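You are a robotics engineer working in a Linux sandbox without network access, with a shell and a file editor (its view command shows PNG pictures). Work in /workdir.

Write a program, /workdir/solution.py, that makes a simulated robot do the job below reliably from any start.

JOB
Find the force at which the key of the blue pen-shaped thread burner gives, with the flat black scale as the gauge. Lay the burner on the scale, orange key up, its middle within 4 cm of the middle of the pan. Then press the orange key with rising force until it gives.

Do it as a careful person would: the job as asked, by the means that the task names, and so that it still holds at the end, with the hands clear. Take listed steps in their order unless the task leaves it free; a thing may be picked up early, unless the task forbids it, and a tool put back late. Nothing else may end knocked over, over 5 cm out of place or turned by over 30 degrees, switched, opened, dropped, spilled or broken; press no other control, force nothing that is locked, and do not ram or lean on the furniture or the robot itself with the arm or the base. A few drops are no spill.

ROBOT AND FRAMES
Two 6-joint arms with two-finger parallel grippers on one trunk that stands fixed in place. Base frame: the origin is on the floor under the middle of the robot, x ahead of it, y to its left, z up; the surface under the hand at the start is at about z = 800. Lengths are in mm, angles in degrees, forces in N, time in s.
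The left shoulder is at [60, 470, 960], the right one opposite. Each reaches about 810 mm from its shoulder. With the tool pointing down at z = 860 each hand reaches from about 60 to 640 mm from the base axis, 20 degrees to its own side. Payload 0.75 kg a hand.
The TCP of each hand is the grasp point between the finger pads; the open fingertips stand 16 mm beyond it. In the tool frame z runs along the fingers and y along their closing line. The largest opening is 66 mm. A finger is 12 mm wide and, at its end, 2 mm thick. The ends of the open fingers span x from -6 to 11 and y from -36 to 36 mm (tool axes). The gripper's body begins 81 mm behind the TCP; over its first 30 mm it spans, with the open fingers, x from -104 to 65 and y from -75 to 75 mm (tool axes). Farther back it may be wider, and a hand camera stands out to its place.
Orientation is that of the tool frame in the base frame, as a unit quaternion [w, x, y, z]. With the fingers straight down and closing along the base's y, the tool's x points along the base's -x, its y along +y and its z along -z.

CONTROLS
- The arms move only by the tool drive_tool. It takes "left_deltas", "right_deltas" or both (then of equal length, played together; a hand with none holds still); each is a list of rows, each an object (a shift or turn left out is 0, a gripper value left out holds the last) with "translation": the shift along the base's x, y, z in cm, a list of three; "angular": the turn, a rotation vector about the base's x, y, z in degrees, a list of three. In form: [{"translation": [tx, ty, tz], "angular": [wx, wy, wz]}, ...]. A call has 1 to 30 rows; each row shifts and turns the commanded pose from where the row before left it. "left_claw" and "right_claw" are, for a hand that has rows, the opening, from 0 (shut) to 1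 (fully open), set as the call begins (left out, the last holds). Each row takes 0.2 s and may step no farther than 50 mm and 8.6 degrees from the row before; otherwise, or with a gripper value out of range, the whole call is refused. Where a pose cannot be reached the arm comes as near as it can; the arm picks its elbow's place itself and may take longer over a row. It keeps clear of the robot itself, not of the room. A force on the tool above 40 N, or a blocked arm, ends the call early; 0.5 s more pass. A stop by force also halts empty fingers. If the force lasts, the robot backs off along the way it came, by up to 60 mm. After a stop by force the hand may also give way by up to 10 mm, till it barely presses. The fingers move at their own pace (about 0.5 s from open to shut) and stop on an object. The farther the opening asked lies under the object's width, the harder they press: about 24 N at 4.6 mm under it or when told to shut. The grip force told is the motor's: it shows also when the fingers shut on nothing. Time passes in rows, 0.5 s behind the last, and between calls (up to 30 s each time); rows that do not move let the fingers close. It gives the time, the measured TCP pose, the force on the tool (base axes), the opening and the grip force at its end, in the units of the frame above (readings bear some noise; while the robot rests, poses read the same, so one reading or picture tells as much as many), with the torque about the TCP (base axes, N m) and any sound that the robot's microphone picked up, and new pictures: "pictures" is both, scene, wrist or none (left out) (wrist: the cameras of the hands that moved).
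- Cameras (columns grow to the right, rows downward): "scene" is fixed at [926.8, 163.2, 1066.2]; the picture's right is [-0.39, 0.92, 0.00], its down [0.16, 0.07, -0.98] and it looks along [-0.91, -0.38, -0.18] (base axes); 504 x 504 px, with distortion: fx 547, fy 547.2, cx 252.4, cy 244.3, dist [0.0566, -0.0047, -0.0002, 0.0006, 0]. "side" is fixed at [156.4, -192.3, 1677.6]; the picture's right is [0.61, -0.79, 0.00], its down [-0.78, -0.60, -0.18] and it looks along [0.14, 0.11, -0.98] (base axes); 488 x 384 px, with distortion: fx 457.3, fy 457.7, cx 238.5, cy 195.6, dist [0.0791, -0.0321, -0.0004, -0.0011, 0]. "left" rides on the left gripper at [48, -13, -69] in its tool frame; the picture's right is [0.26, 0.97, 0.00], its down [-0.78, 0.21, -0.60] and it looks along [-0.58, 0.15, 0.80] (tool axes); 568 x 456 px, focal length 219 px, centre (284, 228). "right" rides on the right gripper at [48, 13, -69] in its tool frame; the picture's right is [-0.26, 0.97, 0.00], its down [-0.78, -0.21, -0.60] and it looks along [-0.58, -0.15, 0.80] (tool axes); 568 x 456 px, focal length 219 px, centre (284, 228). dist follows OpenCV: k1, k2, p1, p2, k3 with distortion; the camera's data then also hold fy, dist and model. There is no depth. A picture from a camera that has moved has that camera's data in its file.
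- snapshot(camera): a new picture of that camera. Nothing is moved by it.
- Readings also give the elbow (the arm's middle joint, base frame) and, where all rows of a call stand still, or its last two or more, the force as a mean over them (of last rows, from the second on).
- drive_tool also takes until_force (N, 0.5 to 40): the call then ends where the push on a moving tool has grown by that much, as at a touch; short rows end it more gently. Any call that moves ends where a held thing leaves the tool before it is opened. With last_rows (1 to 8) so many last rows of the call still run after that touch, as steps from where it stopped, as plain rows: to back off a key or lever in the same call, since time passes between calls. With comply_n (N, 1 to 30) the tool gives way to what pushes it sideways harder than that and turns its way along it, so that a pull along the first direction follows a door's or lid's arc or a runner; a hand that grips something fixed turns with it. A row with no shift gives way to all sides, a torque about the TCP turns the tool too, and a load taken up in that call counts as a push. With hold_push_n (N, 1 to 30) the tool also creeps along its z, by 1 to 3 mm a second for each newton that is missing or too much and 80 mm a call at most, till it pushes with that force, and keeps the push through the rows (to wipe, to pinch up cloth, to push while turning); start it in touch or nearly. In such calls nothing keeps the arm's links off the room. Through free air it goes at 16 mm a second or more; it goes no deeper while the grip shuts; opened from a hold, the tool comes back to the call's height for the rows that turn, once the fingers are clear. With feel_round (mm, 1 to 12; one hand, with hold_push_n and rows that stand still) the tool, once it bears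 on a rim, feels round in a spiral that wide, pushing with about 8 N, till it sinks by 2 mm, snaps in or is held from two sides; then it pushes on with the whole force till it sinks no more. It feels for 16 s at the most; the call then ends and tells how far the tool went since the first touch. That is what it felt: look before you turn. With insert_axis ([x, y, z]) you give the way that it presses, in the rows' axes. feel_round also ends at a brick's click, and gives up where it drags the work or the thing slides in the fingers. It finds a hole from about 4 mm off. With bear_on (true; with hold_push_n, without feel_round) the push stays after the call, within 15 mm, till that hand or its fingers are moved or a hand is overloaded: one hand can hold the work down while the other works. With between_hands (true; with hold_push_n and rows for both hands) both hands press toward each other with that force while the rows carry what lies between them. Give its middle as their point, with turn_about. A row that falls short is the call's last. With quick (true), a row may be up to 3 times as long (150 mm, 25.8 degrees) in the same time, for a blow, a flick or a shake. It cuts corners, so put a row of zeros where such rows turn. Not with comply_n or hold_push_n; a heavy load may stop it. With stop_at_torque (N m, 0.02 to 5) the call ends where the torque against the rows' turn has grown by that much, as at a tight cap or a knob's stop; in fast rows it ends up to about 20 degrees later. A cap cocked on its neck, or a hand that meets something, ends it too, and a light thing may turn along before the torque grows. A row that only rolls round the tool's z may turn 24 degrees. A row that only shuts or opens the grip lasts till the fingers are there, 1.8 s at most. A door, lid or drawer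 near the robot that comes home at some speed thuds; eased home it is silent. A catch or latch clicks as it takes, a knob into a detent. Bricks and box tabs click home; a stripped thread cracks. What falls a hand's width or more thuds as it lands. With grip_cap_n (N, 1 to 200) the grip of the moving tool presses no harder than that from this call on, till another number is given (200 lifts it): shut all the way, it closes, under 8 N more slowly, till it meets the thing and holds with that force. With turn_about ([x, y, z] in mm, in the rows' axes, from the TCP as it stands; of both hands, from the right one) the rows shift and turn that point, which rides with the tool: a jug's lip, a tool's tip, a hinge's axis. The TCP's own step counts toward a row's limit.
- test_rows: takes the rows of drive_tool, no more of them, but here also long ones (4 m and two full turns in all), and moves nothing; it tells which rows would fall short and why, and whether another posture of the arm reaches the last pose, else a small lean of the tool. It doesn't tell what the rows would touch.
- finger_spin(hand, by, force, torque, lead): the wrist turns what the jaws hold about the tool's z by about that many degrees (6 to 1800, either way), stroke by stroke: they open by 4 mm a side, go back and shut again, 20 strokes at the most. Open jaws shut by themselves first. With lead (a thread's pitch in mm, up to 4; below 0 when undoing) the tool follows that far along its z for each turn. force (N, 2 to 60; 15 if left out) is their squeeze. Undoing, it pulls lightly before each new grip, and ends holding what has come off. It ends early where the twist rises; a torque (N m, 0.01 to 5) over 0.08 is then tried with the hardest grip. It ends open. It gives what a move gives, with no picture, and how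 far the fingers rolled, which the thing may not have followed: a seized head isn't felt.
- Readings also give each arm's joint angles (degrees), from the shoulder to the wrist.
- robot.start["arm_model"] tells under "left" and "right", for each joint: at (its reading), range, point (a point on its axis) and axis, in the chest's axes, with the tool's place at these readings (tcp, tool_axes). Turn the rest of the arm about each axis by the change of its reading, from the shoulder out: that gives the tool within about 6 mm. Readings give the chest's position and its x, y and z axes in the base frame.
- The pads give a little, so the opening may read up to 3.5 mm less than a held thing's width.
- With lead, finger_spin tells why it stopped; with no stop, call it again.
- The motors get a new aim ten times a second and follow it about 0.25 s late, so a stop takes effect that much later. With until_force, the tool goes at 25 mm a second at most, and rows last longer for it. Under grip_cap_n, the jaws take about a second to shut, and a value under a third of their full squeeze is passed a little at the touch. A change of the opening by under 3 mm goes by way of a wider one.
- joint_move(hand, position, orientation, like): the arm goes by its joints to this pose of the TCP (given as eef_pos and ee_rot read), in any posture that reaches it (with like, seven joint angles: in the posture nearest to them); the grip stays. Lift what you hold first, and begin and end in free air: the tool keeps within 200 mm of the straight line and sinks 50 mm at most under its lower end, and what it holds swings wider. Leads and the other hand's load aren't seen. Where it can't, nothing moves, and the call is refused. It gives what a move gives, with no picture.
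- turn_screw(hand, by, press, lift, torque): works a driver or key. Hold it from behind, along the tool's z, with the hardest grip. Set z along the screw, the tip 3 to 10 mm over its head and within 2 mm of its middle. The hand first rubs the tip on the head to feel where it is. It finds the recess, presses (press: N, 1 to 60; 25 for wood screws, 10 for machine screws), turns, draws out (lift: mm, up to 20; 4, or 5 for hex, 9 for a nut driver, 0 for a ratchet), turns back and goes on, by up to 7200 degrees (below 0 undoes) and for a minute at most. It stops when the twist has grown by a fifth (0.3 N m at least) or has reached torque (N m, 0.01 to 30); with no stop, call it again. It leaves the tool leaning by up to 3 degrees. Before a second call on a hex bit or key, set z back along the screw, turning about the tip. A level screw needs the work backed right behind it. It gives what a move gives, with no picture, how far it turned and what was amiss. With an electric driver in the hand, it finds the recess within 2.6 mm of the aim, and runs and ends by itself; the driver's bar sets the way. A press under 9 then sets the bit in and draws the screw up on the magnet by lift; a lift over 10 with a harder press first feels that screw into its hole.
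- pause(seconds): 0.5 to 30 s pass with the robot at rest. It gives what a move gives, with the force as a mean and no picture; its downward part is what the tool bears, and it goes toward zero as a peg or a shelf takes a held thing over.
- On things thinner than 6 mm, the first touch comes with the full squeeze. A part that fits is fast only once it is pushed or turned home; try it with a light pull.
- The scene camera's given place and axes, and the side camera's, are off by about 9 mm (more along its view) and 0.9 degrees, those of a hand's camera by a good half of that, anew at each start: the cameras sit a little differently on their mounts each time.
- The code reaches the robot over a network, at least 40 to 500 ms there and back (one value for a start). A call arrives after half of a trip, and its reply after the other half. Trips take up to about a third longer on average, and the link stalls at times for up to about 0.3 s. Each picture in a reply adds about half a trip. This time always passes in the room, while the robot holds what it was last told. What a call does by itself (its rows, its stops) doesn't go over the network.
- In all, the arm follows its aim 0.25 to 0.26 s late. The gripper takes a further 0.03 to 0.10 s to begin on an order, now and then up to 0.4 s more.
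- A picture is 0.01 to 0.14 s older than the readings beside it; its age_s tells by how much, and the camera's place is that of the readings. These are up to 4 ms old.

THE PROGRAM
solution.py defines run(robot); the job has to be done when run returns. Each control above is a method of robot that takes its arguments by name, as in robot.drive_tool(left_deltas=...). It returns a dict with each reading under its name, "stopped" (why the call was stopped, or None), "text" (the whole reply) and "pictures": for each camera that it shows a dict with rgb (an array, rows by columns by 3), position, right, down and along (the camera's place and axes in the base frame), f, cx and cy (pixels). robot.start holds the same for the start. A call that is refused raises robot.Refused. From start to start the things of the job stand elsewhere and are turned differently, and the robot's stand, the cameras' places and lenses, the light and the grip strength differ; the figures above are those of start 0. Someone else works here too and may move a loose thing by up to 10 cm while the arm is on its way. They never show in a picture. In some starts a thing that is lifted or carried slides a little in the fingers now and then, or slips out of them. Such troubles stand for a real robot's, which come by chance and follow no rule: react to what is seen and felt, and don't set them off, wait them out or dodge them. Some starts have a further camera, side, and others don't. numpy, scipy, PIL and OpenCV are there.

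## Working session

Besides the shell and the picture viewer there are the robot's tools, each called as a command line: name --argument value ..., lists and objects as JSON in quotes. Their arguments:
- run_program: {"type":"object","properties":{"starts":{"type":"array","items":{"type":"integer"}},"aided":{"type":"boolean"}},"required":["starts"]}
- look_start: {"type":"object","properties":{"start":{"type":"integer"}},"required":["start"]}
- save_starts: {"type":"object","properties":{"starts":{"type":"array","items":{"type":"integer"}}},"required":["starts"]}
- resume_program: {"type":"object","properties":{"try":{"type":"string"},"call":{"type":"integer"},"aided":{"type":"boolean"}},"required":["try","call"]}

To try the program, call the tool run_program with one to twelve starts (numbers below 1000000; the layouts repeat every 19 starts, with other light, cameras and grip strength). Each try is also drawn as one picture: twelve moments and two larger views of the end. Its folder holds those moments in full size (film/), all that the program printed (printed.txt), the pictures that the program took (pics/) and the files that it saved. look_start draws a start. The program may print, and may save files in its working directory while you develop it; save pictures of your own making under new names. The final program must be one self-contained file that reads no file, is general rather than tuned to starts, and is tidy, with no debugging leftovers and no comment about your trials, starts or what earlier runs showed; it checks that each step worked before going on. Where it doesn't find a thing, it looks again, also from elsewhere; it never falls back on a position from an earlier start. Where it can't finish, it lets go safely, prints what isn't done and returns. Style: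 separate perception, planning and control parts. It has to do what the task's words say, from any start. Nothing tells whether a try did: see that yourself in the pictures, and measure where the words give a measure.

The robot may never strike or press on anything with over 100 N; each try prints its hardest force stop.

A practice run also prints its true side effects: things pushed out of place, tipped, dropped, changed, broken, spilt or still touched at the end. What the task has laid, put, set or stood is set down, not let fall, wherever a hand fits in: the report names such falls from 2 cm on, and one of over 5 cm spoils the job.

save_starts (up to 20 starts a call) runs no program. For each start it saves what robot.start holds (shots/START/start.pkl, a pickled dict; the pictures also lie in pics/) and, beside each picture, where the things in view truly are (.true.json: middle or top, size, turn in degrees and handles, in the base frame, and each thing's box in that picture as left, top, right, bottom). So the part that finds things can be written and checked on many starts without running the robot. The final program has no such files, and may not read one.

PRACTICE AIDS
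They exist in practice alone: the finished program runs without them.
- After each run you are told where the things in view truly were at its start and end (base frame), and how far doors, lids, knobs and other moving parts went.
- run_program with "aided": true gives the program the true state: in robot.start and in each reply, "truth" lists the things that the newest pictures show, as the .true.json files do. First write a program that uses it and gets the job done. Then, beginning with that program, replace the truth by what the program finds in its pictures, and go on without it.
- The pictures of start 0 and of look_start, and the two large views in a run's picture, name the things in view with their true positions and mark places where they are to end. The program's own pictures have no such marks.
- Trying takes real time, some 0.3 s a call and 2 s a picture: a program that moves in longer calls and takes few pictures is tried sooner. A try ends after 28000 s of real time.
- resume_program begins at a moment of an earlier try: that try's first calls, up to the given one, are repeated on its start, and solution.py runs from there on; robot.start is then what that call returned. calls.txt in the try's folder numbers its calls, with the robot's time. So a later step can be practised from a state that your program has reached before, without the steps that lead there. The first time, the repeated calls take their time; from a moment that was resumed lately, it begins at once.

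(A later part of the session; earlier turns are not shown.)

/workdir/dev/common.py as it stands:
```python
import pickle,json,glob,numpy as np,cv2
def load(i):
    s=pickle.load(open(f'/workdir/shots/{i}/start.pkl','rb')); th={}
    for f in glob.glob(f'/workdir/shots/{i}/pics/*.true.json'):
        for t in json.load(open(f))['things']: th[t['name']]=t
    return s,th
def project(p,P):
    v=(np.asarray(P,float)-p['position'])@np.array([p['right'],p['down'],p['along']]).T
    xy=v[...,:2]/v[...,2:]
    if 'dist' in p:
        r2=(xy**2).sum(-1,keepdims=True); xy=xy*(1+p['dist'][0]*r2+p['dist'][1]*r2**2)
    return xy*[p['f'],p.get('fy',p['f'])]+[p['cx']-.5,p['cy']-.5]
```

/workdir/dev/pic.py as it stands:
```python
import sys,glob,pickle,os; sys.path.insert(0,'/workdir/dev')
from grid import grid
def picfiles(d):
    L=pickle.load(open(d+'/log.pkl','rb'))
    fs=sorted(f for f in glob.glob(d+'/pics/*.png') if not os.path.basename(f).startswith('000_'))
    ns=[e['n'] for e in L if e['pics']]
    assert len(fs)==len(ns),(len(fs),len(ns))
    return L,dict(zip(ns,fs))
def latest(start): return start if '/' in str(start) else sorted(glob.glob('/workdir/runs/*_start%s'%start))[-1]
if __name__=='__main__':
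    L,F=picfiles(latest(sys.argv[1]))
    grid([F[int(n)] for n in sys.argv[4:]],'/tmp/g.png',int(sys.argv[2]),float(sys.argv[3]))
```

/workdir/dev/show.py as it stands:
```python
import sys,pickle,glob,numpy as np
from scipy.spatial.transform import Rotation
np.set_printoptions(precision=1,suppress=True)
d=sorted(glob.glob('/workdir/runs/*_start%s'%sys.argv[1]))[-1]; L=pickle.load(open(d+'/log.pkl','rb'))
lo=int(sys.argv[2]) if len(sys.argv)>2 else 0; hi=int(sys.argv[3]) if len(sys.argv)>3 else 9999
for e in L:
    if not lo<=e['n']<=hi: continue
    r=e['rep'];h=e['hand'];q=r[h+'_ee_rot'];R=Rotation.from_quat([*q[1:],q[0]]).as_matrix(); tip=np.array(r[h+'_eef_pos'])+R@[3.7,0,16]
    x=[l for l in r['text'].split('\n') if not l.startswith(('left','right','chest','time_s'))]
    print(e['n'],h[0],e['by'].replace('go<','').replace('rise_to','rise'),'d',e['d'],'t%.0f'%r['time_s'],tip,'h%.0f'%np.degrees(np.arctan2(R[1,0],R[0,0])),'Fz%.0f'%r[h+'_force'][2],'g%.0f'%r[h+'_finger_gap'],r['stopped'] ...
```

```bash
cd /workdir; cat src/70_arm* src/80_job*
```

```text
# ======================================================================================
# Control: one arm
# ======================================================================================

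OPEN_GAP, SQUEEZE = 44.0, 20.0
MOUNT_LIKELY, MOUNT_SURE = 0.75, 0.9    # shares of the fingertips' outline that the camera's mount explains
TRAVEL_Z = TABLE_Z + 85.0


class Arm:
    """One arm with its gripper and camera.

    The soft joints leave the tool some way off its command. So each shift is reckoned from where the
    tool is read to be, and the steps that need it are closed over the camera's view.
    """

    def __init__(self, robot, hand):
        self.robot, self.hand, self.parked = robot, hand, False
        self.mount_fit, self.mount, self.grey, self.view = 0.0, None, None, None
        self.take_in(robot.start)
        self.aim = self.tool.axes

    def take_in(self, reply):
        w, x, y, z = reply[self.hand + "_ee_rot"]
        self.tool = Pose(Rotation.from_quat([x, y, z, w]).as_matrix(), np.array(reply[self.hand + "_eef_pos"], float))
        self.gap, self.push = float(reply[self.hand + "_finger_gap"]), float(reply[self.hand + "_force"][2])
        self.heard_click = any(line.startswith("heard") and "click" in line for line in reply["text"].splitlines())
        picture = reply["pictures"].get(self.hand)
        if picture is not None and self.mount_fit < MOUNT_SURE and self.gap > FULL_GAP - 2.0:
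            fit, mount = calibrate_mount(self.hand, picture, self.gap)
            if fit > self.mount_fit:
                self.mount_fit, self.mount, self.grey = fit, mount, grey_of(picture)
        known = picture is not None and self.mount_fit > MOUNT_LIKELY
        self.view = View(picture, self.tool, self.mount, self.gap, self.grey) if known else None

    @property
    def tip(self):
        return self.tool.point(TIP_MIDDLE)

    @property
    def heading(self):
        return bearing(self.aim[:, 0])

    @property
    def tilt(self):
        return Pose(self.aim @ FINGERS_DOWN, self.tip).roll

    @property
    def is_shut(self):
        return self.gap < 3.0

    @property
    def grips_barrel(self):
        return 9.0 < self.gap < 25.0

    def drive(self, shift=(0, 0, 0), twist=0.0, lean=(0, 0, 0), gap=None, pace=30.0, rest=1, look=True):
        """Shifts the command, twists it about the vertical and leans it, in one call; then rests some rows."""
        count = max(int(np.ceil(max(np.linalg.norm(shift) / pace, np.hypot(twist, np.linalg.norm(lean)) / 8.0))), 1)
        path = [turn(UP * twist * share) @ turn(np.multiply(lean, share)) for share in np.linspace(0.0, 1.0, count + 1)]
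        rows = [{"translation": (np.divide(shift, 10.0 * count)).tolist(), "angular": turn_vector(b @ a.T).tolist()}
                for a, b in zip(path, path[1:])] + [{"translation": [0.0, 0.0, 0.0]}] * rest
        order = {} if gap is None else {self.hand + "_claw": gap / FULL_GAP, "grip_cap_n": SQUEEZE}
        self.parked, self.aim, fell_short = False, path[-1] @ self.aim, False
        for first in range(0, len(rows), 30):
            order[self.hand + "_deltas"] = rows[first:first + 30]
            reply = self.robot.drive_tool(pictures="wrist" if look and first + 30 >= len(rows) else "none", **order)
            self.take_in(reply)
            fell_short = fell_short or "out of reach" in reply["text"]
            if fell_short or reply["stopped"]:
                self.aim = self.tool.axes
            if reply["stopped"]:
                raise Disturbed(f"the {self.hand} arm was stopped ({reply['stopped']})")

    def look(self):
        self.drive(rest=0)

    def twist_to(self, tip, heading):
        return twist_between(self.hand, self.tip, self.heading, np.asarray(tip, float), heading)

    def go(self, tip, heading=None, tilt=0.0, **options):
        """Moves the fingertips straight to a place. With a heading, the tool is also turned and tilted as told."""
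        if heading is None:
            return self.drive(within_reach(self.hand, tip, self.aim) - self.tip, **options)
        tip = within_reach(self.hand, tip, tool_axes(heading, tilt))
        twist = self.twist_to(tip, heading)
        lean = turn_vector(tool_axes(self.heading, tilt) @ self.aim.T)
        end = tip - turn(UP * twist) @ turn(lean) @ self.tool.axes @ TIP_MIDDLE
        return self.drive(end - self.tool.origin, twist, lean, **options)

    def rise_to(self, z):
        """Draws the fingers back along their length until they are at this height; the joints give way by degrees."""
        back = self.aim[:, 2] / self.aim[2, 2]
        place = self.tip + (z + 4.0 - self.tip[2]) * back
        for _ in range(4):
            if self.tip[2] < z - 5.0:
                self.go(place, rest=0, look=False)

    def travel(self, tip, heading, **options):
        """Goes to a place above the things on the table, rising clear of them first."""
        self.rise_to(TRAVEL_Z - 5.0)
        self.go(tip, heading, **{"rest": 2, **options})

    def park(self):
        if not self.parked:
            self.travel([290.0, 390.0 * SIDE[self.hand], 990.0], 180.0, rest=0, look=False)
            self.parked = True

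    def calibrate(self):
        """Finds the camera's mount over other parts of the table if the first picture left a doubt."""
        for x, y in ((300.0, 200.0), (280.0, 350.0), (350.0, 280.0), (260.0, 120.0)):
            if self.mount_fit < MOUNT_SURE:
                self.travel([x, y * SIDE[self.hand], 930.0], 180.0, gap=FULL_GAP, rest=4)
        if self.mount_fit <= MOUNT_LIKELY:
            raise GiveUp(f"the {self.hand} camera does not show its fingertips")


# ======================================================================================
# Control: the job
# ======================================================================================

TILTED_GAP = 24.0                       # opened wider, the tilted hand's lower finger would meet the pan
LEAST_DEPTH = 2.0                       # of the fingertips past the barrel's axis, for a safe hold
CLEARANCE = 20.0                        # of the carried burner over the scale: enough to pass, yet low if it slips
STORED_LIFT = 10.0                      # what friction holds back of a lift comes free in the next level move
RESTING_PUSH, HARD_PUSH = 9.5, 18.0     # N: more than the joints' friction explains; surely blocked
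TOUCH_GRAMS, MOST_GRAMS, CLOSE_GRAMS = 5, 900, 20
NEWTONS_PER_GRAM = 0.00981


@dataclass
class Stage:
    """A stop on the way down: the opening, the fingertips' depth past the burner's axis, and the misses allowed."""
    gap: float
    depth: float
    aside: float
    short: float


@dataclass
class Grip:
    """A way to take the burner: where along it, by which stages, and how far the hand sinks as it shuts."""
    x: float
    stages: tuple
    sink: float


BY_BARREL = Grip(GRIP_X, (Stage(OPEN_GAP, -25.0, 5.0, 10.0), Stage(OPEN_GAP, 6.5, 4.0, 2.0)), 0.0)
BY_CONE = Grip(CONE_X, (Stage(TILTED_GAP, -28.0, 5.0, 10.0), Stage(TILTED_GAP, 1.0, 3.0, 3.0),
                        Stage(18.0, 5.0, 3.0, 1.0)), 3.0)


@dataclass
class Press:
    """One press of the key: the scale's readings, less the burner's weight, just before and just after the click."""
    weight: int
    before: int
    after: int

    @property
    def spread(self):
        return self.after - self.before


class Job:
    """Keeps what is known of burner and scale, and takes the next step that is still missing."""

    def __init__(self, robot):
        self.arms = {hand: Arm(robot, hand) for hand in HANDS}
        self.arm = None
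        self.burner = self.scale = self.last_seen = None
        self.hold, self.table_z = None, TABLE_Z
        self.presses, self.tries_here = [], 0

    # ---- Keeping track of things

    def use(self, hand):
        """Takes this arm for the next steps, with the other one out of its way."""
        self.arms[other(hand)].park()
        self.arm = self.arms[hand]
        self.arm.calibrate()

    def search(self):
        """Finds burner and scale, from where the cameras are or else from one lookout after another."""
        views = [arm.view for arm in self.arms.values() if arm.view is not None]
        places = lookouts(self.last_seen)
        while True:
            for view in views:
                self.burner = self.burner or find_burner(view)
                self.scale = self.scale or find_scale(view)
            if self.burner and self.scale:
                return
            if not places:
                raise GiveUp("the burner cannot be seen" if self.burner is None else "the scale cannot be seen")
            self.use(nearest_hand(places[0]))
            self.arm.travel(places.pop(0), 180.0, gap=FULL_GAP)
            views = [self.arm.view]

    def see_burner(self, leeway, afresh=False):
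        """Takes the lying burner's pose from the newest picture; it must be about where it was."""
        view, before = self.arm.view, self.burner
        found = find_burner(view, before.roll) if afresh else None
        self.burner = found or track_burner(view, before, leeway) or find_burner(view, before.roll)
        self.last_seen = (self.burner or before).origin
        if self.burner is None or not lies_as(self.burner, before, leeway):
            raise Disturbed("the burner does not lie as it did")

    def see_scale(self):
        """Takes the scale's pose from the newest picture; tells whether the display is legible in it."""
        scale = find_scale(self.arm.view) or track_scale(self.arm.view, self.scale)
        self.scale = scale or self.scale
        return scale is not None

    def see_held(self):
        """Checks that the burner is still in the hand, and notes how it sits there now."""
        arm = self.arm
        if not arm.grips_barrel:
            raise Disturbed("the burner is not between the fingers")
        self.burner = track_held_burner(arm.view, arm.tool @ self.hold) or arm.tool @ self.hold
        self.hold, self.last_seen = arm.tool.inverse() @ self.burner, self.burner.origin

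    @property
    def grip_depth(self):
        return TIP_MIDDLE[2] - grip_point(self.hold)[2]

    def read_scale(self):
        return read_display(self.arm.view, self.scale) if self.see_scale() else None

    # ---- Laying the burner on the scale

    def move_burner(self):
        """Brings the burner a leg nearer to its place: onto the pan, or else into the other hand's reach."""
        hand = carrying_hand(self.burner, self.scale)
        self.use(hand)
        key_up = key_is_up(self.burner)
        if not key_up:
            self.look_over_scale()
        place = plan_final_place(hand, self.scale) if key_up else plan_rolling_place(hand, self.burner, self.scale)
        if place is None and hand == nearest_hand(self.scale.point(PAN_MIDDLE)):
            raise GiveUp("the middle of the pan is out of reach")
        passing_place = None if place else self.find_passing_place()
        self.pick_up(BY_BARREL)
        came_from = self.burner
        self.carry(lambda: passing_place or self.scale @ place)
        if place and key_up:
            if not self.see_scale():
                self.take_back(came_from)
            place = plan_final_place(hand, self.scale) or place
            self.carry(lambda: self.scale @ place)
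        self.set_down()
        self.let_go()
        self.see_burner(leeway=30.0)
        self.see_scale()

    def roll_burner(self, hand):
        """Grips the burner with the hand tilted to one side, and lays it on its next flat from the other side."""
        self.use(hand)
        first, last = rolling_tilts(self.burner)
        self.pick_up(BY_CONE, first)
        arm, place = self.arm, self.arm.tip + 12.0 * UP
        arm.drive(16.0 * UP)
        for tilt in np.linspace(first, last, 4)[1:]:
            arm.go(place + 8.0 * (arm.push > RESTING_PUSH) * UP, arm.heading, tilt)
            self.see_held()
        self.set_down()
        self.let_go()
        arm.travel([*grip_point(self.burner)[:2], TRAVEL_Z], arm.heading, gap=OPEN_GAP)
        self.burner = None

    def find_passing_place(self):
        arm = self.arm
        for x in (285.0, 325.0, 255.0):
            arm.travel([x, 70.0 * SIDE[arm.hand], 990.0], 180.0, gap=FULL_GAP)
            self.burner = find_burner(arm.view, self.burner.roll) or self.burner
            self.see_scale()
            place = plan_passing_place(arm.hand, self.burner, self.scale, FreeRoom(arm.view, self.burner, self.scale))
            if place:
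                return place
        raise GiveUp("there is no free place at which to pass the burner from hand to hand")

    def look_over_scale(self):
        middle = self.scale.point(PAN_MIDDLE)
        self.arm.travel([*middle[:2], TRAVEL_Z + 20.0], gauge_heading(self.arm.hand, middle, self.scale), gap=OPEN_GAP)
        self.see_scale()

    def pick_up(self, grip, tilt=0.0):
        """Comes down round the burner by sight, stage by stage, and shuts the fingers on it."""
        arm = self.arm
        arm.travel([*grip_point(self.burner)[:2], TRAVEL_Z], self.burner.heading, gap=OPEN_GAP)
        self.see_burner(leeway=45.0, afresh=True)
        self.see_scale()
        shift = sidestep(self.burner, self.scale, grip.x, grip.stages[-1].gap)
        for stage in grip.stages:
            self.approach(np.array([grip.x, 0.0, 0.0]), shift, tilt, stage)
        lay_on_scale = underside(self.burner) > TABLE_Z + SCALE_HEIGHT / 2
        self.table_z = underside(self.burner) - SCALE_HEIGHT * lay_on_scale
        self.hold, self.presses, self.tries_here = arm.tool.inverse() @ self.burner, [], 0
        arm.drive(grip.sink * arm.aim[:, 2], gap=0.0, rest=6)
        self.see_held()

    def approach(self, spot, shift, tilt, stage):
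        """Corrects the open hand from look to look until it stands at this spot of the burner as the stage asks."""
        arm = self.arm
        if arm.gap > stage.gap + 4.0:
            arm.drive(gap=stage.gap, rest=3)
            self.see_burner(leeway=15.0)
        for _ in range(7):
            axes = tool_axes(self.burner.heading, tilt)
            goal = self.burner.point(spot) + shift + stage.depth * axes[:, 2]
            miss = (goal - arm.tip) @ axes
            landed = arm.push > RESTING_PUSH and stage.depth - miss[2] > LEAST_DEPTH
            if np.linalg.norm(miss[:2]) < stage.aside and (miss[2] < stage.short or landed):
                return
            if arm.push > HARD_PUSH:
                raise Disturbed("a finger has come down on something")
            arm.go(goal, self.burner.heading, tilt, pace=12.0)
            self.see_burner(leeway=20.0)
        raise Disturbed("the fingers did not get round the burner")

    def carry(self, goal):
        """Takes the burner over goal() in short stages, low, and looks at it and for the scale after each."""
        arm, stored_lift, first_depth, arrivals = self.arm, 0.0, self.grip_depth, 0
        for _ in range(30):
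            climb = self.table_z + SCALE_HEIGHT + CLEARANCE - underside(self.burner)
            way = (grip_point(goal()) - grip_point(self.burner)) * LEVEL
            way = within_reach(arm.hand, arm.tip + way, tool_axes(goal().heading)) - arm.tip
            twist = arm.twist_to(arm.tip + way, goal().heading)
            if climb > 8.0:
                arm.drive(climb * UP, pace=15.0)
                stored_lift = STORED_LIFT
            elif np.linalg.norm(way) < max(7.0, 4.0 * arrivals) and abs(twist) < 3.0:
                return      # a stretched arm overshoots, so less is asked of each further correction
            else:
                share = 1.0 / max(1.0, np.linalg.norm(way) / 60.0, abs(twist) / 48.0)
                arm.go(arm.tip + share * way + (climb - stored_lift) * UP, arm.heading + share * twist, pace=15.0)
                stored_lift, arrivals = 0.0, arrivals + (share == 1.0)
            self.see_held()
            self.scale = find_scale(arm.view) or self.scale
            if self.grip_depth < min(LEAST_DEPTH, first_depth - 2.5) and over_level_ground(self.burner, self.scale):
                raise Disturbed("the burner has slid to the fingertips")
        raise Disturbed("the hand did not get to the place for the burner")

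    def take_back(self, came_from):
        """Returns the burner to where it lay, so that the scale can be searched for anew."""
        self.carry(lambda: came_from)
        self.set_down()
        self.let_go()
        self.scale = None
        raise Disturbed("the scale is not where it was")

    def set_down(self):
        """Lowers the burner until the scale shows a load, or until what is under the burner stops it."""
        arm, on_scale = self.arm, bool(over_scale(self.burner.point(BARREL_LINE), self.scale).any())
        if abs(self.burner.pitch) > 7.0:
            arm.drive(lean=np.clip(self.burner.pitch, -20.0, 20.0) * lying(UP, arm.heading).axes[:, 1])
            self.see_held()
        for _ in range(40):
            grams = self.read_scale() if on_scale else None
            height = underside(self.burner) - self.table_z - SCALE_HEIGHT * on_scale
            if (grams and height < 20.0) or arm.push > (HARD_PUSH if grams == 0 else RESTING_PUSH) or height < -25.0:
                return
            arm.drive(-np.clip(height - 5.0, 2.0, 7.0) * UP, pace=8.0)
            self.see_held()

    def let_go(self):
        self.hold = None
        self.arm.drive(gap=TILTED_GAP if abs(self.arm.tilt) > 10.0 else OPEN_GAP, rest=4, look=False)
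        self.arm.rise_to(TRAVEL_Z - 10.0)
        self.arm.look()

    # ---- Measuring

    def measure(self):
        """Presses the key once, with the display in view, and draws back."""
        self.use(nearest_hand(self.burner.point(KEY_TOP)))
        key = self.come_over_key()
        self.presses.append(self.press_until_click(key, self.shut_and_weigh()))
        self.press_home(self.presses[-1])
        self.arm.rise_to(TRAVEL_Z - 10.0)
        self.arm.drive(gap=OPEN_GAP, rest=4)
        self.see_burner(leeway=15.0)
        self.see_scale()

    def come_over_key(self):
        """Brings the open fingers down to just over the key, by sight; returns the key's place.

        The arm corrects its place truly only while it goes down, so the way is split into stages.
        """
        arm, key = self.arm, self.burner.point(KEY_TOP)
        heading = gauge_heading(arm.hand, key, self.scale)
        arm.travel([*key[:2], TRAVEL_Z], heading, gap=OPEN_GAP)
        self.see_burner(leeway=45.0)
        for height in (26.0, 14.0, 9.0, 6.0):
            self.see_scale()
            key = self.burner.point(KEY_TOP)
            if arm.tip[2] > key[2] + height:
                arm.go(key + height * UP, gauge_heading(arm.hand, key, self.scale), pace=8.0)
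                self.see_burner(leeway=15.0)
        key = self.burner.point(KEY_TOP)
        if not laid_well(self.burner, self.scale):
            raise Disturbed("the burner does not lie well on the pan")
        if flat_distance(key, arm.tip) > 3.5 or arm.tip[2] < key[2] + 2.0:
            raise Disturbed("the fingertips did not come to rest over the key")
        return key

    def shut_and_weigh(self):
        """Shuts the fingertips over the key; returns the grams that the untouched burner weighs."""
        before = self.read_scale()
        self.arm.drive(gap=0.0, rest=4)
        weight = self.read_scale()
        if weight is None or weight < TOUCH_GRAMS:
            raise Disturbed("the scale does not show the burner's weight")
        if not self.arm.is_shut or abs(weight - (before or weight)) >= TOUCH_GRAMS:
            raise Disturbed("the fingertips touched the key as they shut")
        return weight

    def press_until_click(self, key, weight):
        """Raises the load on the key by a few grams from look to look until it clicks."""
        arm, load, gain, blind = self.arm, 0, 0, 0
        for _ in range(150):
            height, aside = arm.tip[2] - key[2], (key - arm.tip) * LEVEL
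            if load > MOST_GRAMS or height < -8.0 or blind > 3:
                break
            if load >= TOUCH_GRAMS:
                arm.drive((0.0 if gain > 6 else -0.2) * UP, rest=0)
            elif height > 3.0 and np.linalg.norm(aside) > 1.2:
                arm.drive(0.5 * aside, rest=0)
            else:
                arm.drive(-np.clip((height - 2.5) / 3.0, 0.25, 1.2) * UP, rest=0)
            grams = self.read_scale()
            if arm.heard_click:
                return Press(weight, load, MOST_GRAMS if grams is None else max(grams - weight, load))
            blind = blind + 1 if grams is None else 0
            if grams is not None:
                load, gain = grams - weight, grams - weight - load
        raise Disturbed("the key did not give under a load that could be read")

    def press_home(self, press):
        """Follows the key on to the end of its short travel, where the load rises steeply."""
        grams = press.weight + press.after
        for _ in range(20):
            if grams is None or grams - press.weight > 1.3 * press.before:
                return
            self.arm.drive(-0.25 * UP, rest=0)
            grams = self.read_scale()

    @property
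    def measured(self):
        return len(self.presses) >= 3 or any(press.spread <= CLOSE_GRAMS for press in self.presses)

    # ---- The whole

    def free_hand(self):
        """Sets the burner down if it is in the hand, lets go and rises clear, also if a move is cut short."""
        arm = self.arm
        if self.hold is not None and arm.grips_barrel:
            with suppress(Disturbed):
                self.set_down()
        for _ in range(3):
            with suppress(Disturbed):
                if arm.is_shut:
                    arm.rise_to(TRAVEL_Z - 10.0)
                self.let_go()
                return

    def next_step(self):
        """Takes the step that is missing; tells whether none was."""
        self.search()
        if laid_well(self.burner, self.scale) and self.measured:
            return True
        if laid_well(self.burner, self.scale, OFF_MIDDLE_GOOD) and self.tries_here < 3:
            self.tries_here += 1
            self.measure()
        elif not key_is_up(self.burner) and (hand := rolling_hand(self.burner, self.scale)):
            self.roll_burner(hand)
        else:
            self.move_burner()
        return False

    def do(self):
        for _ in range(30):
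            try:
                if self.next_step():
                    return
            except Disturbed as trouble:
                print(f"Looking again, as {trouble}.")
                if self.arm is not None:
                    self.free_hand()
                self.burner = None
        raise GiveUp("too many steps went wrong")

    def report(self):
        if not (self.burner and self.scale and laid_well(self.burner, self.scale)):
            print("Not done: the burner was not seen to lie key up in the middle of the pan.")
        if not self.presses:
            print("Not done: the key of the laid burner was not pressed until it gave, so its force is not known.")
            return
        press = min(self.presses, key=lambda each: each.spread)
        low, high = press.before * NEWTONS_PER_GRAM, press.after * NEWTONS_PER_GRAM
        print(f"The key gives at about {(low + high) / 2:.2f} N: between {press.before} g and {press.after} g "
              f"on the scale, on top of the burner's own {press.weight} g.")


def run(robot):
    job = Job(robot)
    try:
        job.do()
    except (GiveUp, robot.Refused) as reason:
        print(f"Giving up, as {reason}.")
        if job.hold is not None:
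            job.free_hand()
    for arm in job.arms.values():
        with suppress(Disturbed):
            arm.park()
    job.report()
```

```bash
cd /workdir; cat dev/r5.py; cat dev/base.py; cat dev/trace.py; ls runs | tail -15; python dev/show.py 82 | tail -70
```

```text
from base import *
for d in sorted(glob.glob('/workdir/runs/01[2456]*')):
    R=Replay(d); ns=[e['n'] for e in R.L if 'click' in e['rep']['text'] and e['by'].startswith('press')]
    if not ns: continue
    n=ns[0]; v=R.view(n); sc=R.pose(n,'S'); e=R.L[n-1]
    width=DIGIT_WIDTH*3+UNIT_WIDTH; em=min(21.6,51.6/width)
    cells=np.array([(DIGIT_WIDTH*(k+.5)-width/2,-.105) for k in range(3)]+[(width/2-.305,.08)])
    right,down=np.moveaxis(em*(cells[:,None]+DOTS),-1,0); px=v.project(sc.point(np.stack([-down,-right,0*down],-1)))
    dist=distance_transform_edt(v.fingers<.5)
    edge=np.minimum(px[...,0],567-px[...,0]).min(1); fing=sample(dist,px).min(1)
    tip=v.tool.point(TIP_MIDDLE)
    print(d[-11:],e['hand'][0],'dist %.0f'%flat_distance(tip,sc.origin),'head err %.1f'%wrap(v.tool.heading-gauge_heading(e['hand'],tip,sc)),'edge',edge.round(),'finger',fing.round(),'%.2f'%decipher(v,sc)[0])
import sys,json,pickle,glob,time,os; sys.path.insert(0,'/workdir/dev')
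exec(''.join(open(f).read() for f in sorted(glob.glob('/workdir/src/[1-9]*.py'))))
from common import load
np.set_printoptions(precision=1,suppress=True,linewidth=160)
def tool_of(r,h):
    q=r[h+'_ee_rot']; return Pose(Rotation.from_quat([*q[1:],q[0]]).as_matrix(),np.array(r[h+'_eef_pos']))
def start_view(s,h):
    p=s['pictures'][h]; m=calibrate_mount(h,p,66.)[1]
    if m is None: print('no mount',h); m=nominal_mount(h)
    return View(p,tool_of(s,h),m,66.,grey_of(p))
import re
from pic import picfiles,latest
class Replay:
    def __init__(s,start):
        s.d=latest(start); s.L,s.F=picfiles(s.d); s.m={}
        for h in HANDS:
            p=json.load(open(s.d+'/pics/000_%s.json'%h)); p['rgb']=cv2.imread(s.d+'/pics/000_%s.png'%h)[...,::-1]
            e=[e for e in s.L if h in e['pics']]
            if e: p.update({k:e[0]['pics'][h][k] for k in('f','cx','cy')})
            else: continue
            s.m[h]=(calibrate_mount(h,p,66.)[1],grey_of(p))
    def view(s,n):
        e=s.L[n-1];h=e['hand'];p=dict(e['pics'][h]);p['rgb']=cv2.imread(s.F[n])[...,::-1]
        return View(p,tool_of(e['rep'],h),s.m[h][0],e['rep'][h+'_finger_gap'],s.m[h][1])
    def pose(s,n,k='B'):
        t=[x for x in s.L[n-1]['notes'] if x.startswith(k) or x.startswith('found')][0]
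        t=t[t.index(k+' ['):]
        v=[float(x) for x in re.findall(r'-?\d+\.?\d*',t)][:6]
        return Pose(turn(UP*v[3])@turn([0,-v[4],0])@turn([v[5],0,0]),np.array(v[:3]))
def show(p): return None if p is None else '%s h%.0f p%.0f r%.0f'%(p.origin,p.heading,p.pitch,p.roll)
def draw(v,pose,z=2):
    im=cv2.resize(np.ascontiguousarray(v.picture['rgb'][...,::-1]),None,fx=z,fy=z,interpolation=cv2.INTER_CUBIC)
    for part,pts,pix,nrm in burner_edges(v,pose):
        for q in pix: cv2.circle(im,tuple(int(round((a+.5)*z)) for a in q),1,(0,255,0),-1)
    return im


# ---- development tracing
import pickle, sys, traceback
_run = run
class _Logged:
    def __init__(s, robot):
        s.r = robot; s.n = 0; s.log = []; s.start = robot.start; s.Refused = robot.Refused
    def drive_tool(s, **k):
        rep = s.r.drive_tool(**k); s.n += 1
        f = sys._getframe(2); names = []
        while f and len(names) < 3 and f.f_code.co_name not in ('do', 'run'):
            names.append(f.f_code.co_name); f = f.f_back
        h = 'left' if 'left_deltas' in k else 'right'
        d = 10 * np.sum([r['translation'] for r in k[h + '_deltas']], axis=0)
        s.log.append(dict(n=s.n, hand=h, by='<'.join(names), d=d, rep={a: b for a, b in rep.items() if a != 'pictures'},
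                          pics={c: {a: b for a, b in p.items() if a != 'rgb'} for c, p in rep['pictures'].items()}, notes=[]))
        return rep
    def note(s, t):
        if s.log: s.log[-1]['notes'].append(t)
def run(robot):
    global read_display
    np.set_printoptions(precision=1, suppress=True)
    R = _Logged(robot)
    def show(p): return None if p is None else '%s h%.0f p%.0f r%.0f' % (p.origin, p.heading, np.degrees(np.arcsin(p.axes[2, 0])), p.roll)
    def wrap_(name, text):
        f = getattr(Job, name)
        def g(self, *a, **k):
            try: return f(self, *a, **k)
            finally: R.note(text(self, *a))
        setattr(Job, name, g)
    wrap_('see_burner', lambda j, *a: 'B %s' % show(j.burner))
    wrap_('see_scale', lambda j: 'S %s %.2f=%d' % (show(j.scale), *decipher(j.arm.view, j.scale)))
    wrap_('see_held', lambda j: 'H %s u%.1f' % (show(Pose(np.diag([1., -1, -1]), np.zeros(3)) @ j.hold), underside(j.burner) - j.table_z))
    wrap_('search', lambda j: 'found B %s S %s' % (show(j.burner), show(j.scale)))
    thb = track_held_burner
    def thb2(v, e):
        p = thb(v, e)
        if p is None: R.note('LOSTHELD')
        return p
    globals()['track_held_burner'] = thb2
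    try: _run(R)
    except Exception: print(traceback.format_exc())
    pickle.dump(R.log, open('log.pkl', 'wb'))
014_start74
015_start71
015_start74
015_start78
015_start79
016_start80
016_start81
016_start82
016_start83
016_start84
016_start85
016_start86
016_start87
016_start88
016_start89
215 l press_until_click<measure<next_step d [ 0.   0.  -0.4] t258 [358.4  14.6 848.7] h-84 Fz1 g0  S [262.6 -11.9 825.5] h2 p-4 r-1 0.91=48
216 l press_until_click<measure<next_step d [ 0.2 -0.6  0. ] t259 [358.4  14.7 848.6] h-84 Fz1 g0  S [262.6 -11.8 825.6] h2 p-4 r-1 0.91=48
217 l press_until_click<measure<next_step d [ 0.3 -0.6  0. ] t260 [358.4  14.6 848.7] h-84 Fz-3 g0  S [262.6 -11.9 825.5] h2 p-3 r-1 0.91=48
218 l press_until_click<measure<next_step d [ 0.2 -0.6  0. ] t261 [359.2  13.7 850.3] h-84 Fz-3 g0  S [262.5 -11.8 825.6] h2 p-4 r-1 0.90=48
219 l press_until_click<measure<next_step d [ 0.   0.  -0.9] t262 [359.4  13.3 850.7] h-84 Fz-3 g0  S [262.5 -11.8 825.6] h2 p-4 r-1 0.91=48
220 l press_until_click<measure<next_step d [ 0.  0. -1.] t263 [359.6  12.7 851.1] h-84 Fz-3 g0  S [262.6 -11.9 825.4] h2 p-3 r-1 0.91=48
221 l press_until_click<measure<next_step d [ 0.   0.  -1.1] t264 [359.7  12.6 851.2] h-84 Fz1 g0  S [262.4 -11.8 825.4] h2 p-4 r-1 0.91=48
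222 l press_until_click<measure<next_step d [ 0.   0.  -1.2] t265 [359.9  12.3 851.2] h-84 Fz3 g0  S [262.4 -11.9 825.5] h2 p-4 r-1 0.90=48
223 l press_until_click<measure<next_step d [-0.5  0.6  0. ] t266 [360.8  11.3 850.8] h-84 Fz5 g0  S [262.8 -11.9 825.3] h2 p-3 r-1 0.91=48
224 l press_until_click<measure<next_step d [-0.9  1.1  0. ] t266 [358.8  13.8 846.3] h-84 Fz4 g0  S [262.5 -11.8 825.3] h2 p-4 r-1 0.90=48
225 l press_until_click<measure<next_step d [ 0.   0.  -0.2] t267 [358.7  13.9 846.1] h-84 Fz3 g0  S [262.6 -11.8 825.5] h2 p-4 r-1 0.91=48
226 l press_until_click<measure<next_step d [ 0.   0.  -0.2] t268 [358.7  14.  845.9] h-84 Fz2 g0  S [262.6 -11.8 825.3] h2 p-4 r-0 0.91=48
227 l press_until_click<measure<next_step d [ 0.   0.  -0.2] t269 [358.7  14.  845.8] h-84 Fz3 g0  S [262.5 -11.8 825.3] h2 p-4 r-1 0.91=48
228 l press_until_click<measure<next_step d [ 0.   0.  -0.2] t270 [358.9  13.8 845.5] h-84 Fz2 g0  S [262.7 -12.  825.2] h2 p-4 r-1 0.90=48
229 l press_until_click<measure<next_step d [ 0.   0.  -0.2] t271 [358.8  13.8 845.4] h-84 Fz2 g0  S [262.7 -12.1 825.3] h2 p-4 r-1 0.91=48
230 l press_until_click<measure<next_step d [ 0.   0.  -0.2] t272 [358.7  13.8 845.3] h-84 Fz2 g0  S [262.8 -12.1 825.4] h2 p-4 r-1 0.91=48
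231 l press_until_click<measure<next_step d [ 0.   0.  -0.2] t273 [358.8  13.7 845.2] h-84 Fz3 g0  S [262.7 -12.1 825.3] h2 p-4 r-1 0.90=48
232 l press_until_click<measure<next_step d [ 0.   0.  -0.2] t274 [358.7  13.8 845. ] h-84 Fz2 g0  S [262.8 -12.  825.2] h2 p-3 r-1 0.90=48
233 l press_until_click<measure<next_step d [ 0.   0.  -0.2] t275 [358.8  14.2 844.8] h-84 Fz2 g0  S [263.1 -11.7 825.3] h2 p-3 r-1 0.91=48
234 l press_until_click<measure<next_step d [ 0.   0.  -0.2] t276 [358.9  14.1 844.6] h-84 Fz4 g0  S [263.1 -11.8 825.3] h2 p-4 r-1 0.91=48
235 l press_until_click<measure<next_step d [ 0.   0.  -0.2] t277 [358.8  14.3 844.5] h-84 Fz3 g0  S [262.9 -11.7 825.4] h2 p-4 r-1 0.90=48
236 l press_until_click<measure<next_step d [ 0.   0.  -0.2] t278 [358.8  14.3 844.3] h-84 Fz1 g0  S [262.9 -11.8 825.3] h2 p-3 r-1 0.90=48
237 l press_until_click<measure<next_step d [ 0.   0.  -0.2] t279 [358.8  14.3 844.4] h-84 Fz0 g0  S [262.9 -11.8 825.3] h2 p-4 r-1 0.91=48
238 l press_until_click<measure<next_step d [ 0.   0.  -0.2] t280 [358.8  14.3 844.3] h-84 Fz1 g0  S [262.9 -11.8 825.3] h2 p-4 r-1 0.91=48
239 l press_until_click<measure<next_step d [ 0.   0.  -0.2] t281 [358.6  14.6 844.4] h-84 Fz1 g0  S [262.7 -11.5 825.5] h2 p-3 r-1 0.91=48
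240 l press_until_click<measure<next_step d [ 0.   0.  -0.2] t282 [358.8  14.2 844.2] h-84 Fz3 g0  S [262.8 -11.6 825.3] h2 p-3 r-1 0.91=48
241 l press_until_click<measure<next_step d [ 0.   0.  -0.2] t283 [358.7  14.3 844. ] h-84 Fz3 g0  S [262.8 -11.5 825.4] h2 p-4 r-1 0.90=48
242 l press_until_click<measure<next_step d [ 0.   0.  -0.2] t284 [358.5  14.  843.7] h-84 Fz2 g0  S [262.7 -11.9 825.4] h2 p-4 r-1 0.90=48
243 l press_until_click<measure<next_step d [ 0.   0.  -0.2] t285 [358.4  14.1 843.5] h-84 Fz2 g0  S [262.7 -11.9 825.4] h2 p-4 r-1 0.90=48
244 l press_until_click<measure<next_step d [ 0.   0.  -0.2] t286 [358.4  14.1 843.3] h-84 Fz1 g0  S [263.  -12.  825.5] h2 p-3 r-1 0.91=48
245 l press_until_click<measure<next_step d [ 0.   0.  -0.2] t287 [358.3  14.2 843.2] h-84 Fz1 g0  S [263.  -11.9 825.5] h2 p-3 r-1 0.91=48
246 l press_until_click<measure<next_step d [ 0.   0.  -0.2] t288 [358.3  14.1 843.2] h-84 Fz1 g0  S [262.7 -12.  825.2] h2 p-4 r-0 0.91=48
247 l press_until_click<measure<next_step d [ 0.   0.  -0.2] t289 [358.3  14.  843. ] h-84 Fz2 g0  S [262.9 -11.8 825.4] h2 p-3 r-1 0.91=48
248 l press_until_click<measure<next_step d [ 0.   0.  -0.2] t290 [358.2  14.1 842.8] h-85 Fz4 g0  S [262.7 -11.6 825.3] h2 p-4 r-1 0.91=48
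249 l press_until_click<measure<next_step d [ 0.   0.  -0.2] t290 [358.1  14.2 842.7] h-85 Fz1 g0  S [262.7 -11.6 825.3] h2 p-4 r-1 0.90=48
250 l press_until_click<measure<next_step d [ 0.   0.  -0.2] t292 [358.   14.2 842.5] h-85 Fz2 g0  S [262.6 -11.6 825.2] h2 p-4 r-1 0.90=48
251 l press_until_click<measure<next_step d [ 0.   0.  -0.2] t292 [358.3  14.1 842.5] h-85 Fz1 g0  S [263.  -11.7 825.3] h2 p-3 r-1 0.90=48
252 l press_until_click<measure<next_step d [ 0.   0.  -0.2] t293 [358.4  13.9 842.4] h-85 Fz4 g0  S [263.  -11.7 825.3] h2 p-4 r-1 0.90=48
253 l press_until_click<measure<next_step d [ 0.   0.  -0.2] t294 [358.3  13.9 842.2] h-85 Fz4 g0  S [263.  -11.7 825.4] h2 p-4 r-1 0.90=48
254 l press_until_click<measure<next_step d [ 0.   0.  -0.2] t295 [358.3  14.1 842. ] h-85 Fz3 g0  S [262.9 -11.7 825.2] h2 p-4 r-0 0.90=48
255 l press_until_click<measure<next_step d [ 0.   0.  -0.2] t296 [358.2  14.2 841.7] h-85 Fz4 g0  S [262.9 -11.5 825.2] h2 p-4 r-1 0.91=114
256 l press_until_click<measure<next_step d [0. 0. 0.] t297 [358.2  14.2 841.6] h-85 Fz3 g0  S [262.9 -11.5 825.3] h2 p-4 r-1 0.93=129
257 l press_until_click<measure<next_step d [0. 0. 0.] t298 [358.1  14.3 841.4] h-85 Fz4 g0  S [262.9 -11.5 825.2] h2 p-3 r-1 0.93=137
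258 l press_until_click<measure<next_step d [0. 0. 0.] t299 [358.1  14.4 841.3] h-85 Fz2 g0  S [262.9 -11.5 825.2] h2 p-3 r-1 0.91=144
259 l press_until_click<measure<next_step d [0. 0. 0.] t300 [358.1  14.5 841.2] h-85 Fz2 g0  S [263.  -11.4 825.2] h2 p-3 r-1 0.93=150
260 l press_until_click<measure<next_step d [ 0.   0.  -0.2] t301 [358.2  14.4 841.4] h-85 Fz3 g0  S [263.1 -11.6 825.5] h2 p-4 r-1 0.93=155
261 l press_until_click<measure<next_step d [ 0.   0.  -0.2] t302 [358.2  14.4 841.4] h-85 Fz0 g0  S [263.2 -11.6 825.6] h2 p-3 r-1 0.93=159
262 l press_until_click<measure<next_step d [ 0.   0.  -0.2] t303 [358.2  14.4 841.4] h-85 Fz1 g0  S [263.3 -11.6 825.8] h2 p-3 r-1 0.93=158
263 l press_until_click<measure<next_step d [ 0.   0.  -0.2] t304 [358.2  14.4 841.4] h-85 Fz0 g0  S [263.1 -11.6 825.6] h2 p-3 r-1 0.92=158
264 l press_until_click<measure<next_step d [ 0.   0.  -0.2] t305 [358.2  14.4 841.4] h-84 Fz3 g0  S [263.1 -11.8 825.5] h2 p-4 r-1 0.93=159
265 l press_until_click<measure<next_step d [ 0.   0.  -0.2] t306 [358.3  14.4 841.3] h-84 Fz1 g0  S [263.1 -11.8 825.5] h2 p-4 r-1 0.92=161
266 l press_until_click<measure<next_step d [ 0.   0.  -0.2] t307 [358.3  14.4 841.3] h-84 Fz2 g0  S [263.1 -11.8 825.5] h2 p-4 r-0 0.92=163
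267 l press_until_click<measure<next_step d [ 0.   0.  -0.2] t308 [358.3  14.3 841.3] h-84 Fz3 g0  S [263.2 -11.8 825.6] h2 p-4 r-1 0.92=166
268 l press_until_click<measure<next_step d [ 0.   0.  -0.2] t309 [358.3  14.3 841.2] h-84 Fz2 g0  S [263.3 -11.8 825.7] h2 p-3 r-1 0.92=168
269 l press_until_click<measure<next_step d [ 0.   0.  -0.2] t310 [358.5  14.1 841.1] h-84 Fz4 g0  S [263.3 -11.9 825.4] h2 p-3 r-1 0.93=171
270 l press_until_click<measure<next_step d [ 0.   0.  -0.2] t311 [358.6  13.9 841. ] h-84 Fz5 g0  S [263.2 -11.9 825.7] h2 p-3 r-0 0.92=181
271 l press_until_click<measure<next_step d [0. 0. 0.] t312 [358.5  14.  840.6] h-85 Fz4 g0  S [262.9 -11.5 825.3] h2 p-4 r-1 0.92=190
272 l press_until_click<measure<next_step d [0. 0. 0.] t312 [358.4  14.  840.5] h-85 Fz3 g0  heard: click S [262.9 -11.4 825.4] h2 p-4 r-1 0.91=198
273 l press_home<measure<next_step d [ 0.   0.  -0.2] t314 [358.4  14.  840.4] h-85 Fz3 g0  S [263.1 -11.5 825.5] h2 p-4 r-1 0.90=204
274 l press_home<measure<next_step d [ 0.   0.  -0.2] t314 [358.4  14.  840.3] h-85 Fz3 g0  S [263.1 -11.5 825.5] h2 p-3 r-1 0.89=208
275 l press_home<measure<next_step d [ 0.   0.  -0.2] t315 [358.4  14.1 840.3] h-85 Fz2 g0  S [263.  -11.5 825.5] h2 p-4 r-1 0.89=211
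276 l press_home<measure<next_step d [ 0.   0.  -0.2] t316 [358.4  14.  840.2] h-85 Fz4 g0  S [263.2 -11.5 825.5] h2 p-3 r-1 0.88=214
277 l press_home<measure<next_step d [ 0.   0.  -0.2] t317 [358.4  14.  840.1] h-85 Fz3 g0  S [263.  -11.5 825.4] h2 p-3 r-1 0.88=219
278 l press_home<measure<next_step d [ 0.   0.  -0.2] t318 [358.4  13.7 840. ] h-85 Fz3 g0  S [263.1 -11.9 825.4] h2 p-3 r-1 0.87=224
279 l press_home<measure<next_step d [ 0.   0.  -0.2] t319 [358.4  13.8 840. ] h-85 Fz4 g0  S [263.  -11.8 825.4] h2 p-4 r-1 0.87=228
280 l press_home<measure<next_step d [ 0.   0.  -0.2] t320 [358.4  13.7 839.9] h-85 Fz4 g0  S [263.2 -11.8 825.5] h2 p-4 r-1 0.86=233
281 l rise<measure d [ 0.   0.  39.1] t321 [356.5  17.  858.8] h-84 Fz-7 g0 
282 l rise<measure d [ 1.9 -3.4 20.2] t322 [359.2  12.9 881.8] h-84 Fz-6 g0 
283 l measure<next_step d [0. 0. 0.] t324 [359.4  12.1 884.8] h-84 Fz-3 g44  B [356.6  -2.1 837. ] h93 p-4 r2 S [260.4 -11.9 826.1] h2 p-4 r-1 0.93=48 found B [356.6  -2.1 837. ] h93 p-4 r2 S [260.4 -11.9 826.1] h2 p-4 r-1
284 l travel<park d [-66.2 375.  105.2] t327 [ 294.4  384.7 1008.1] h-180 Fz3 g44 
```

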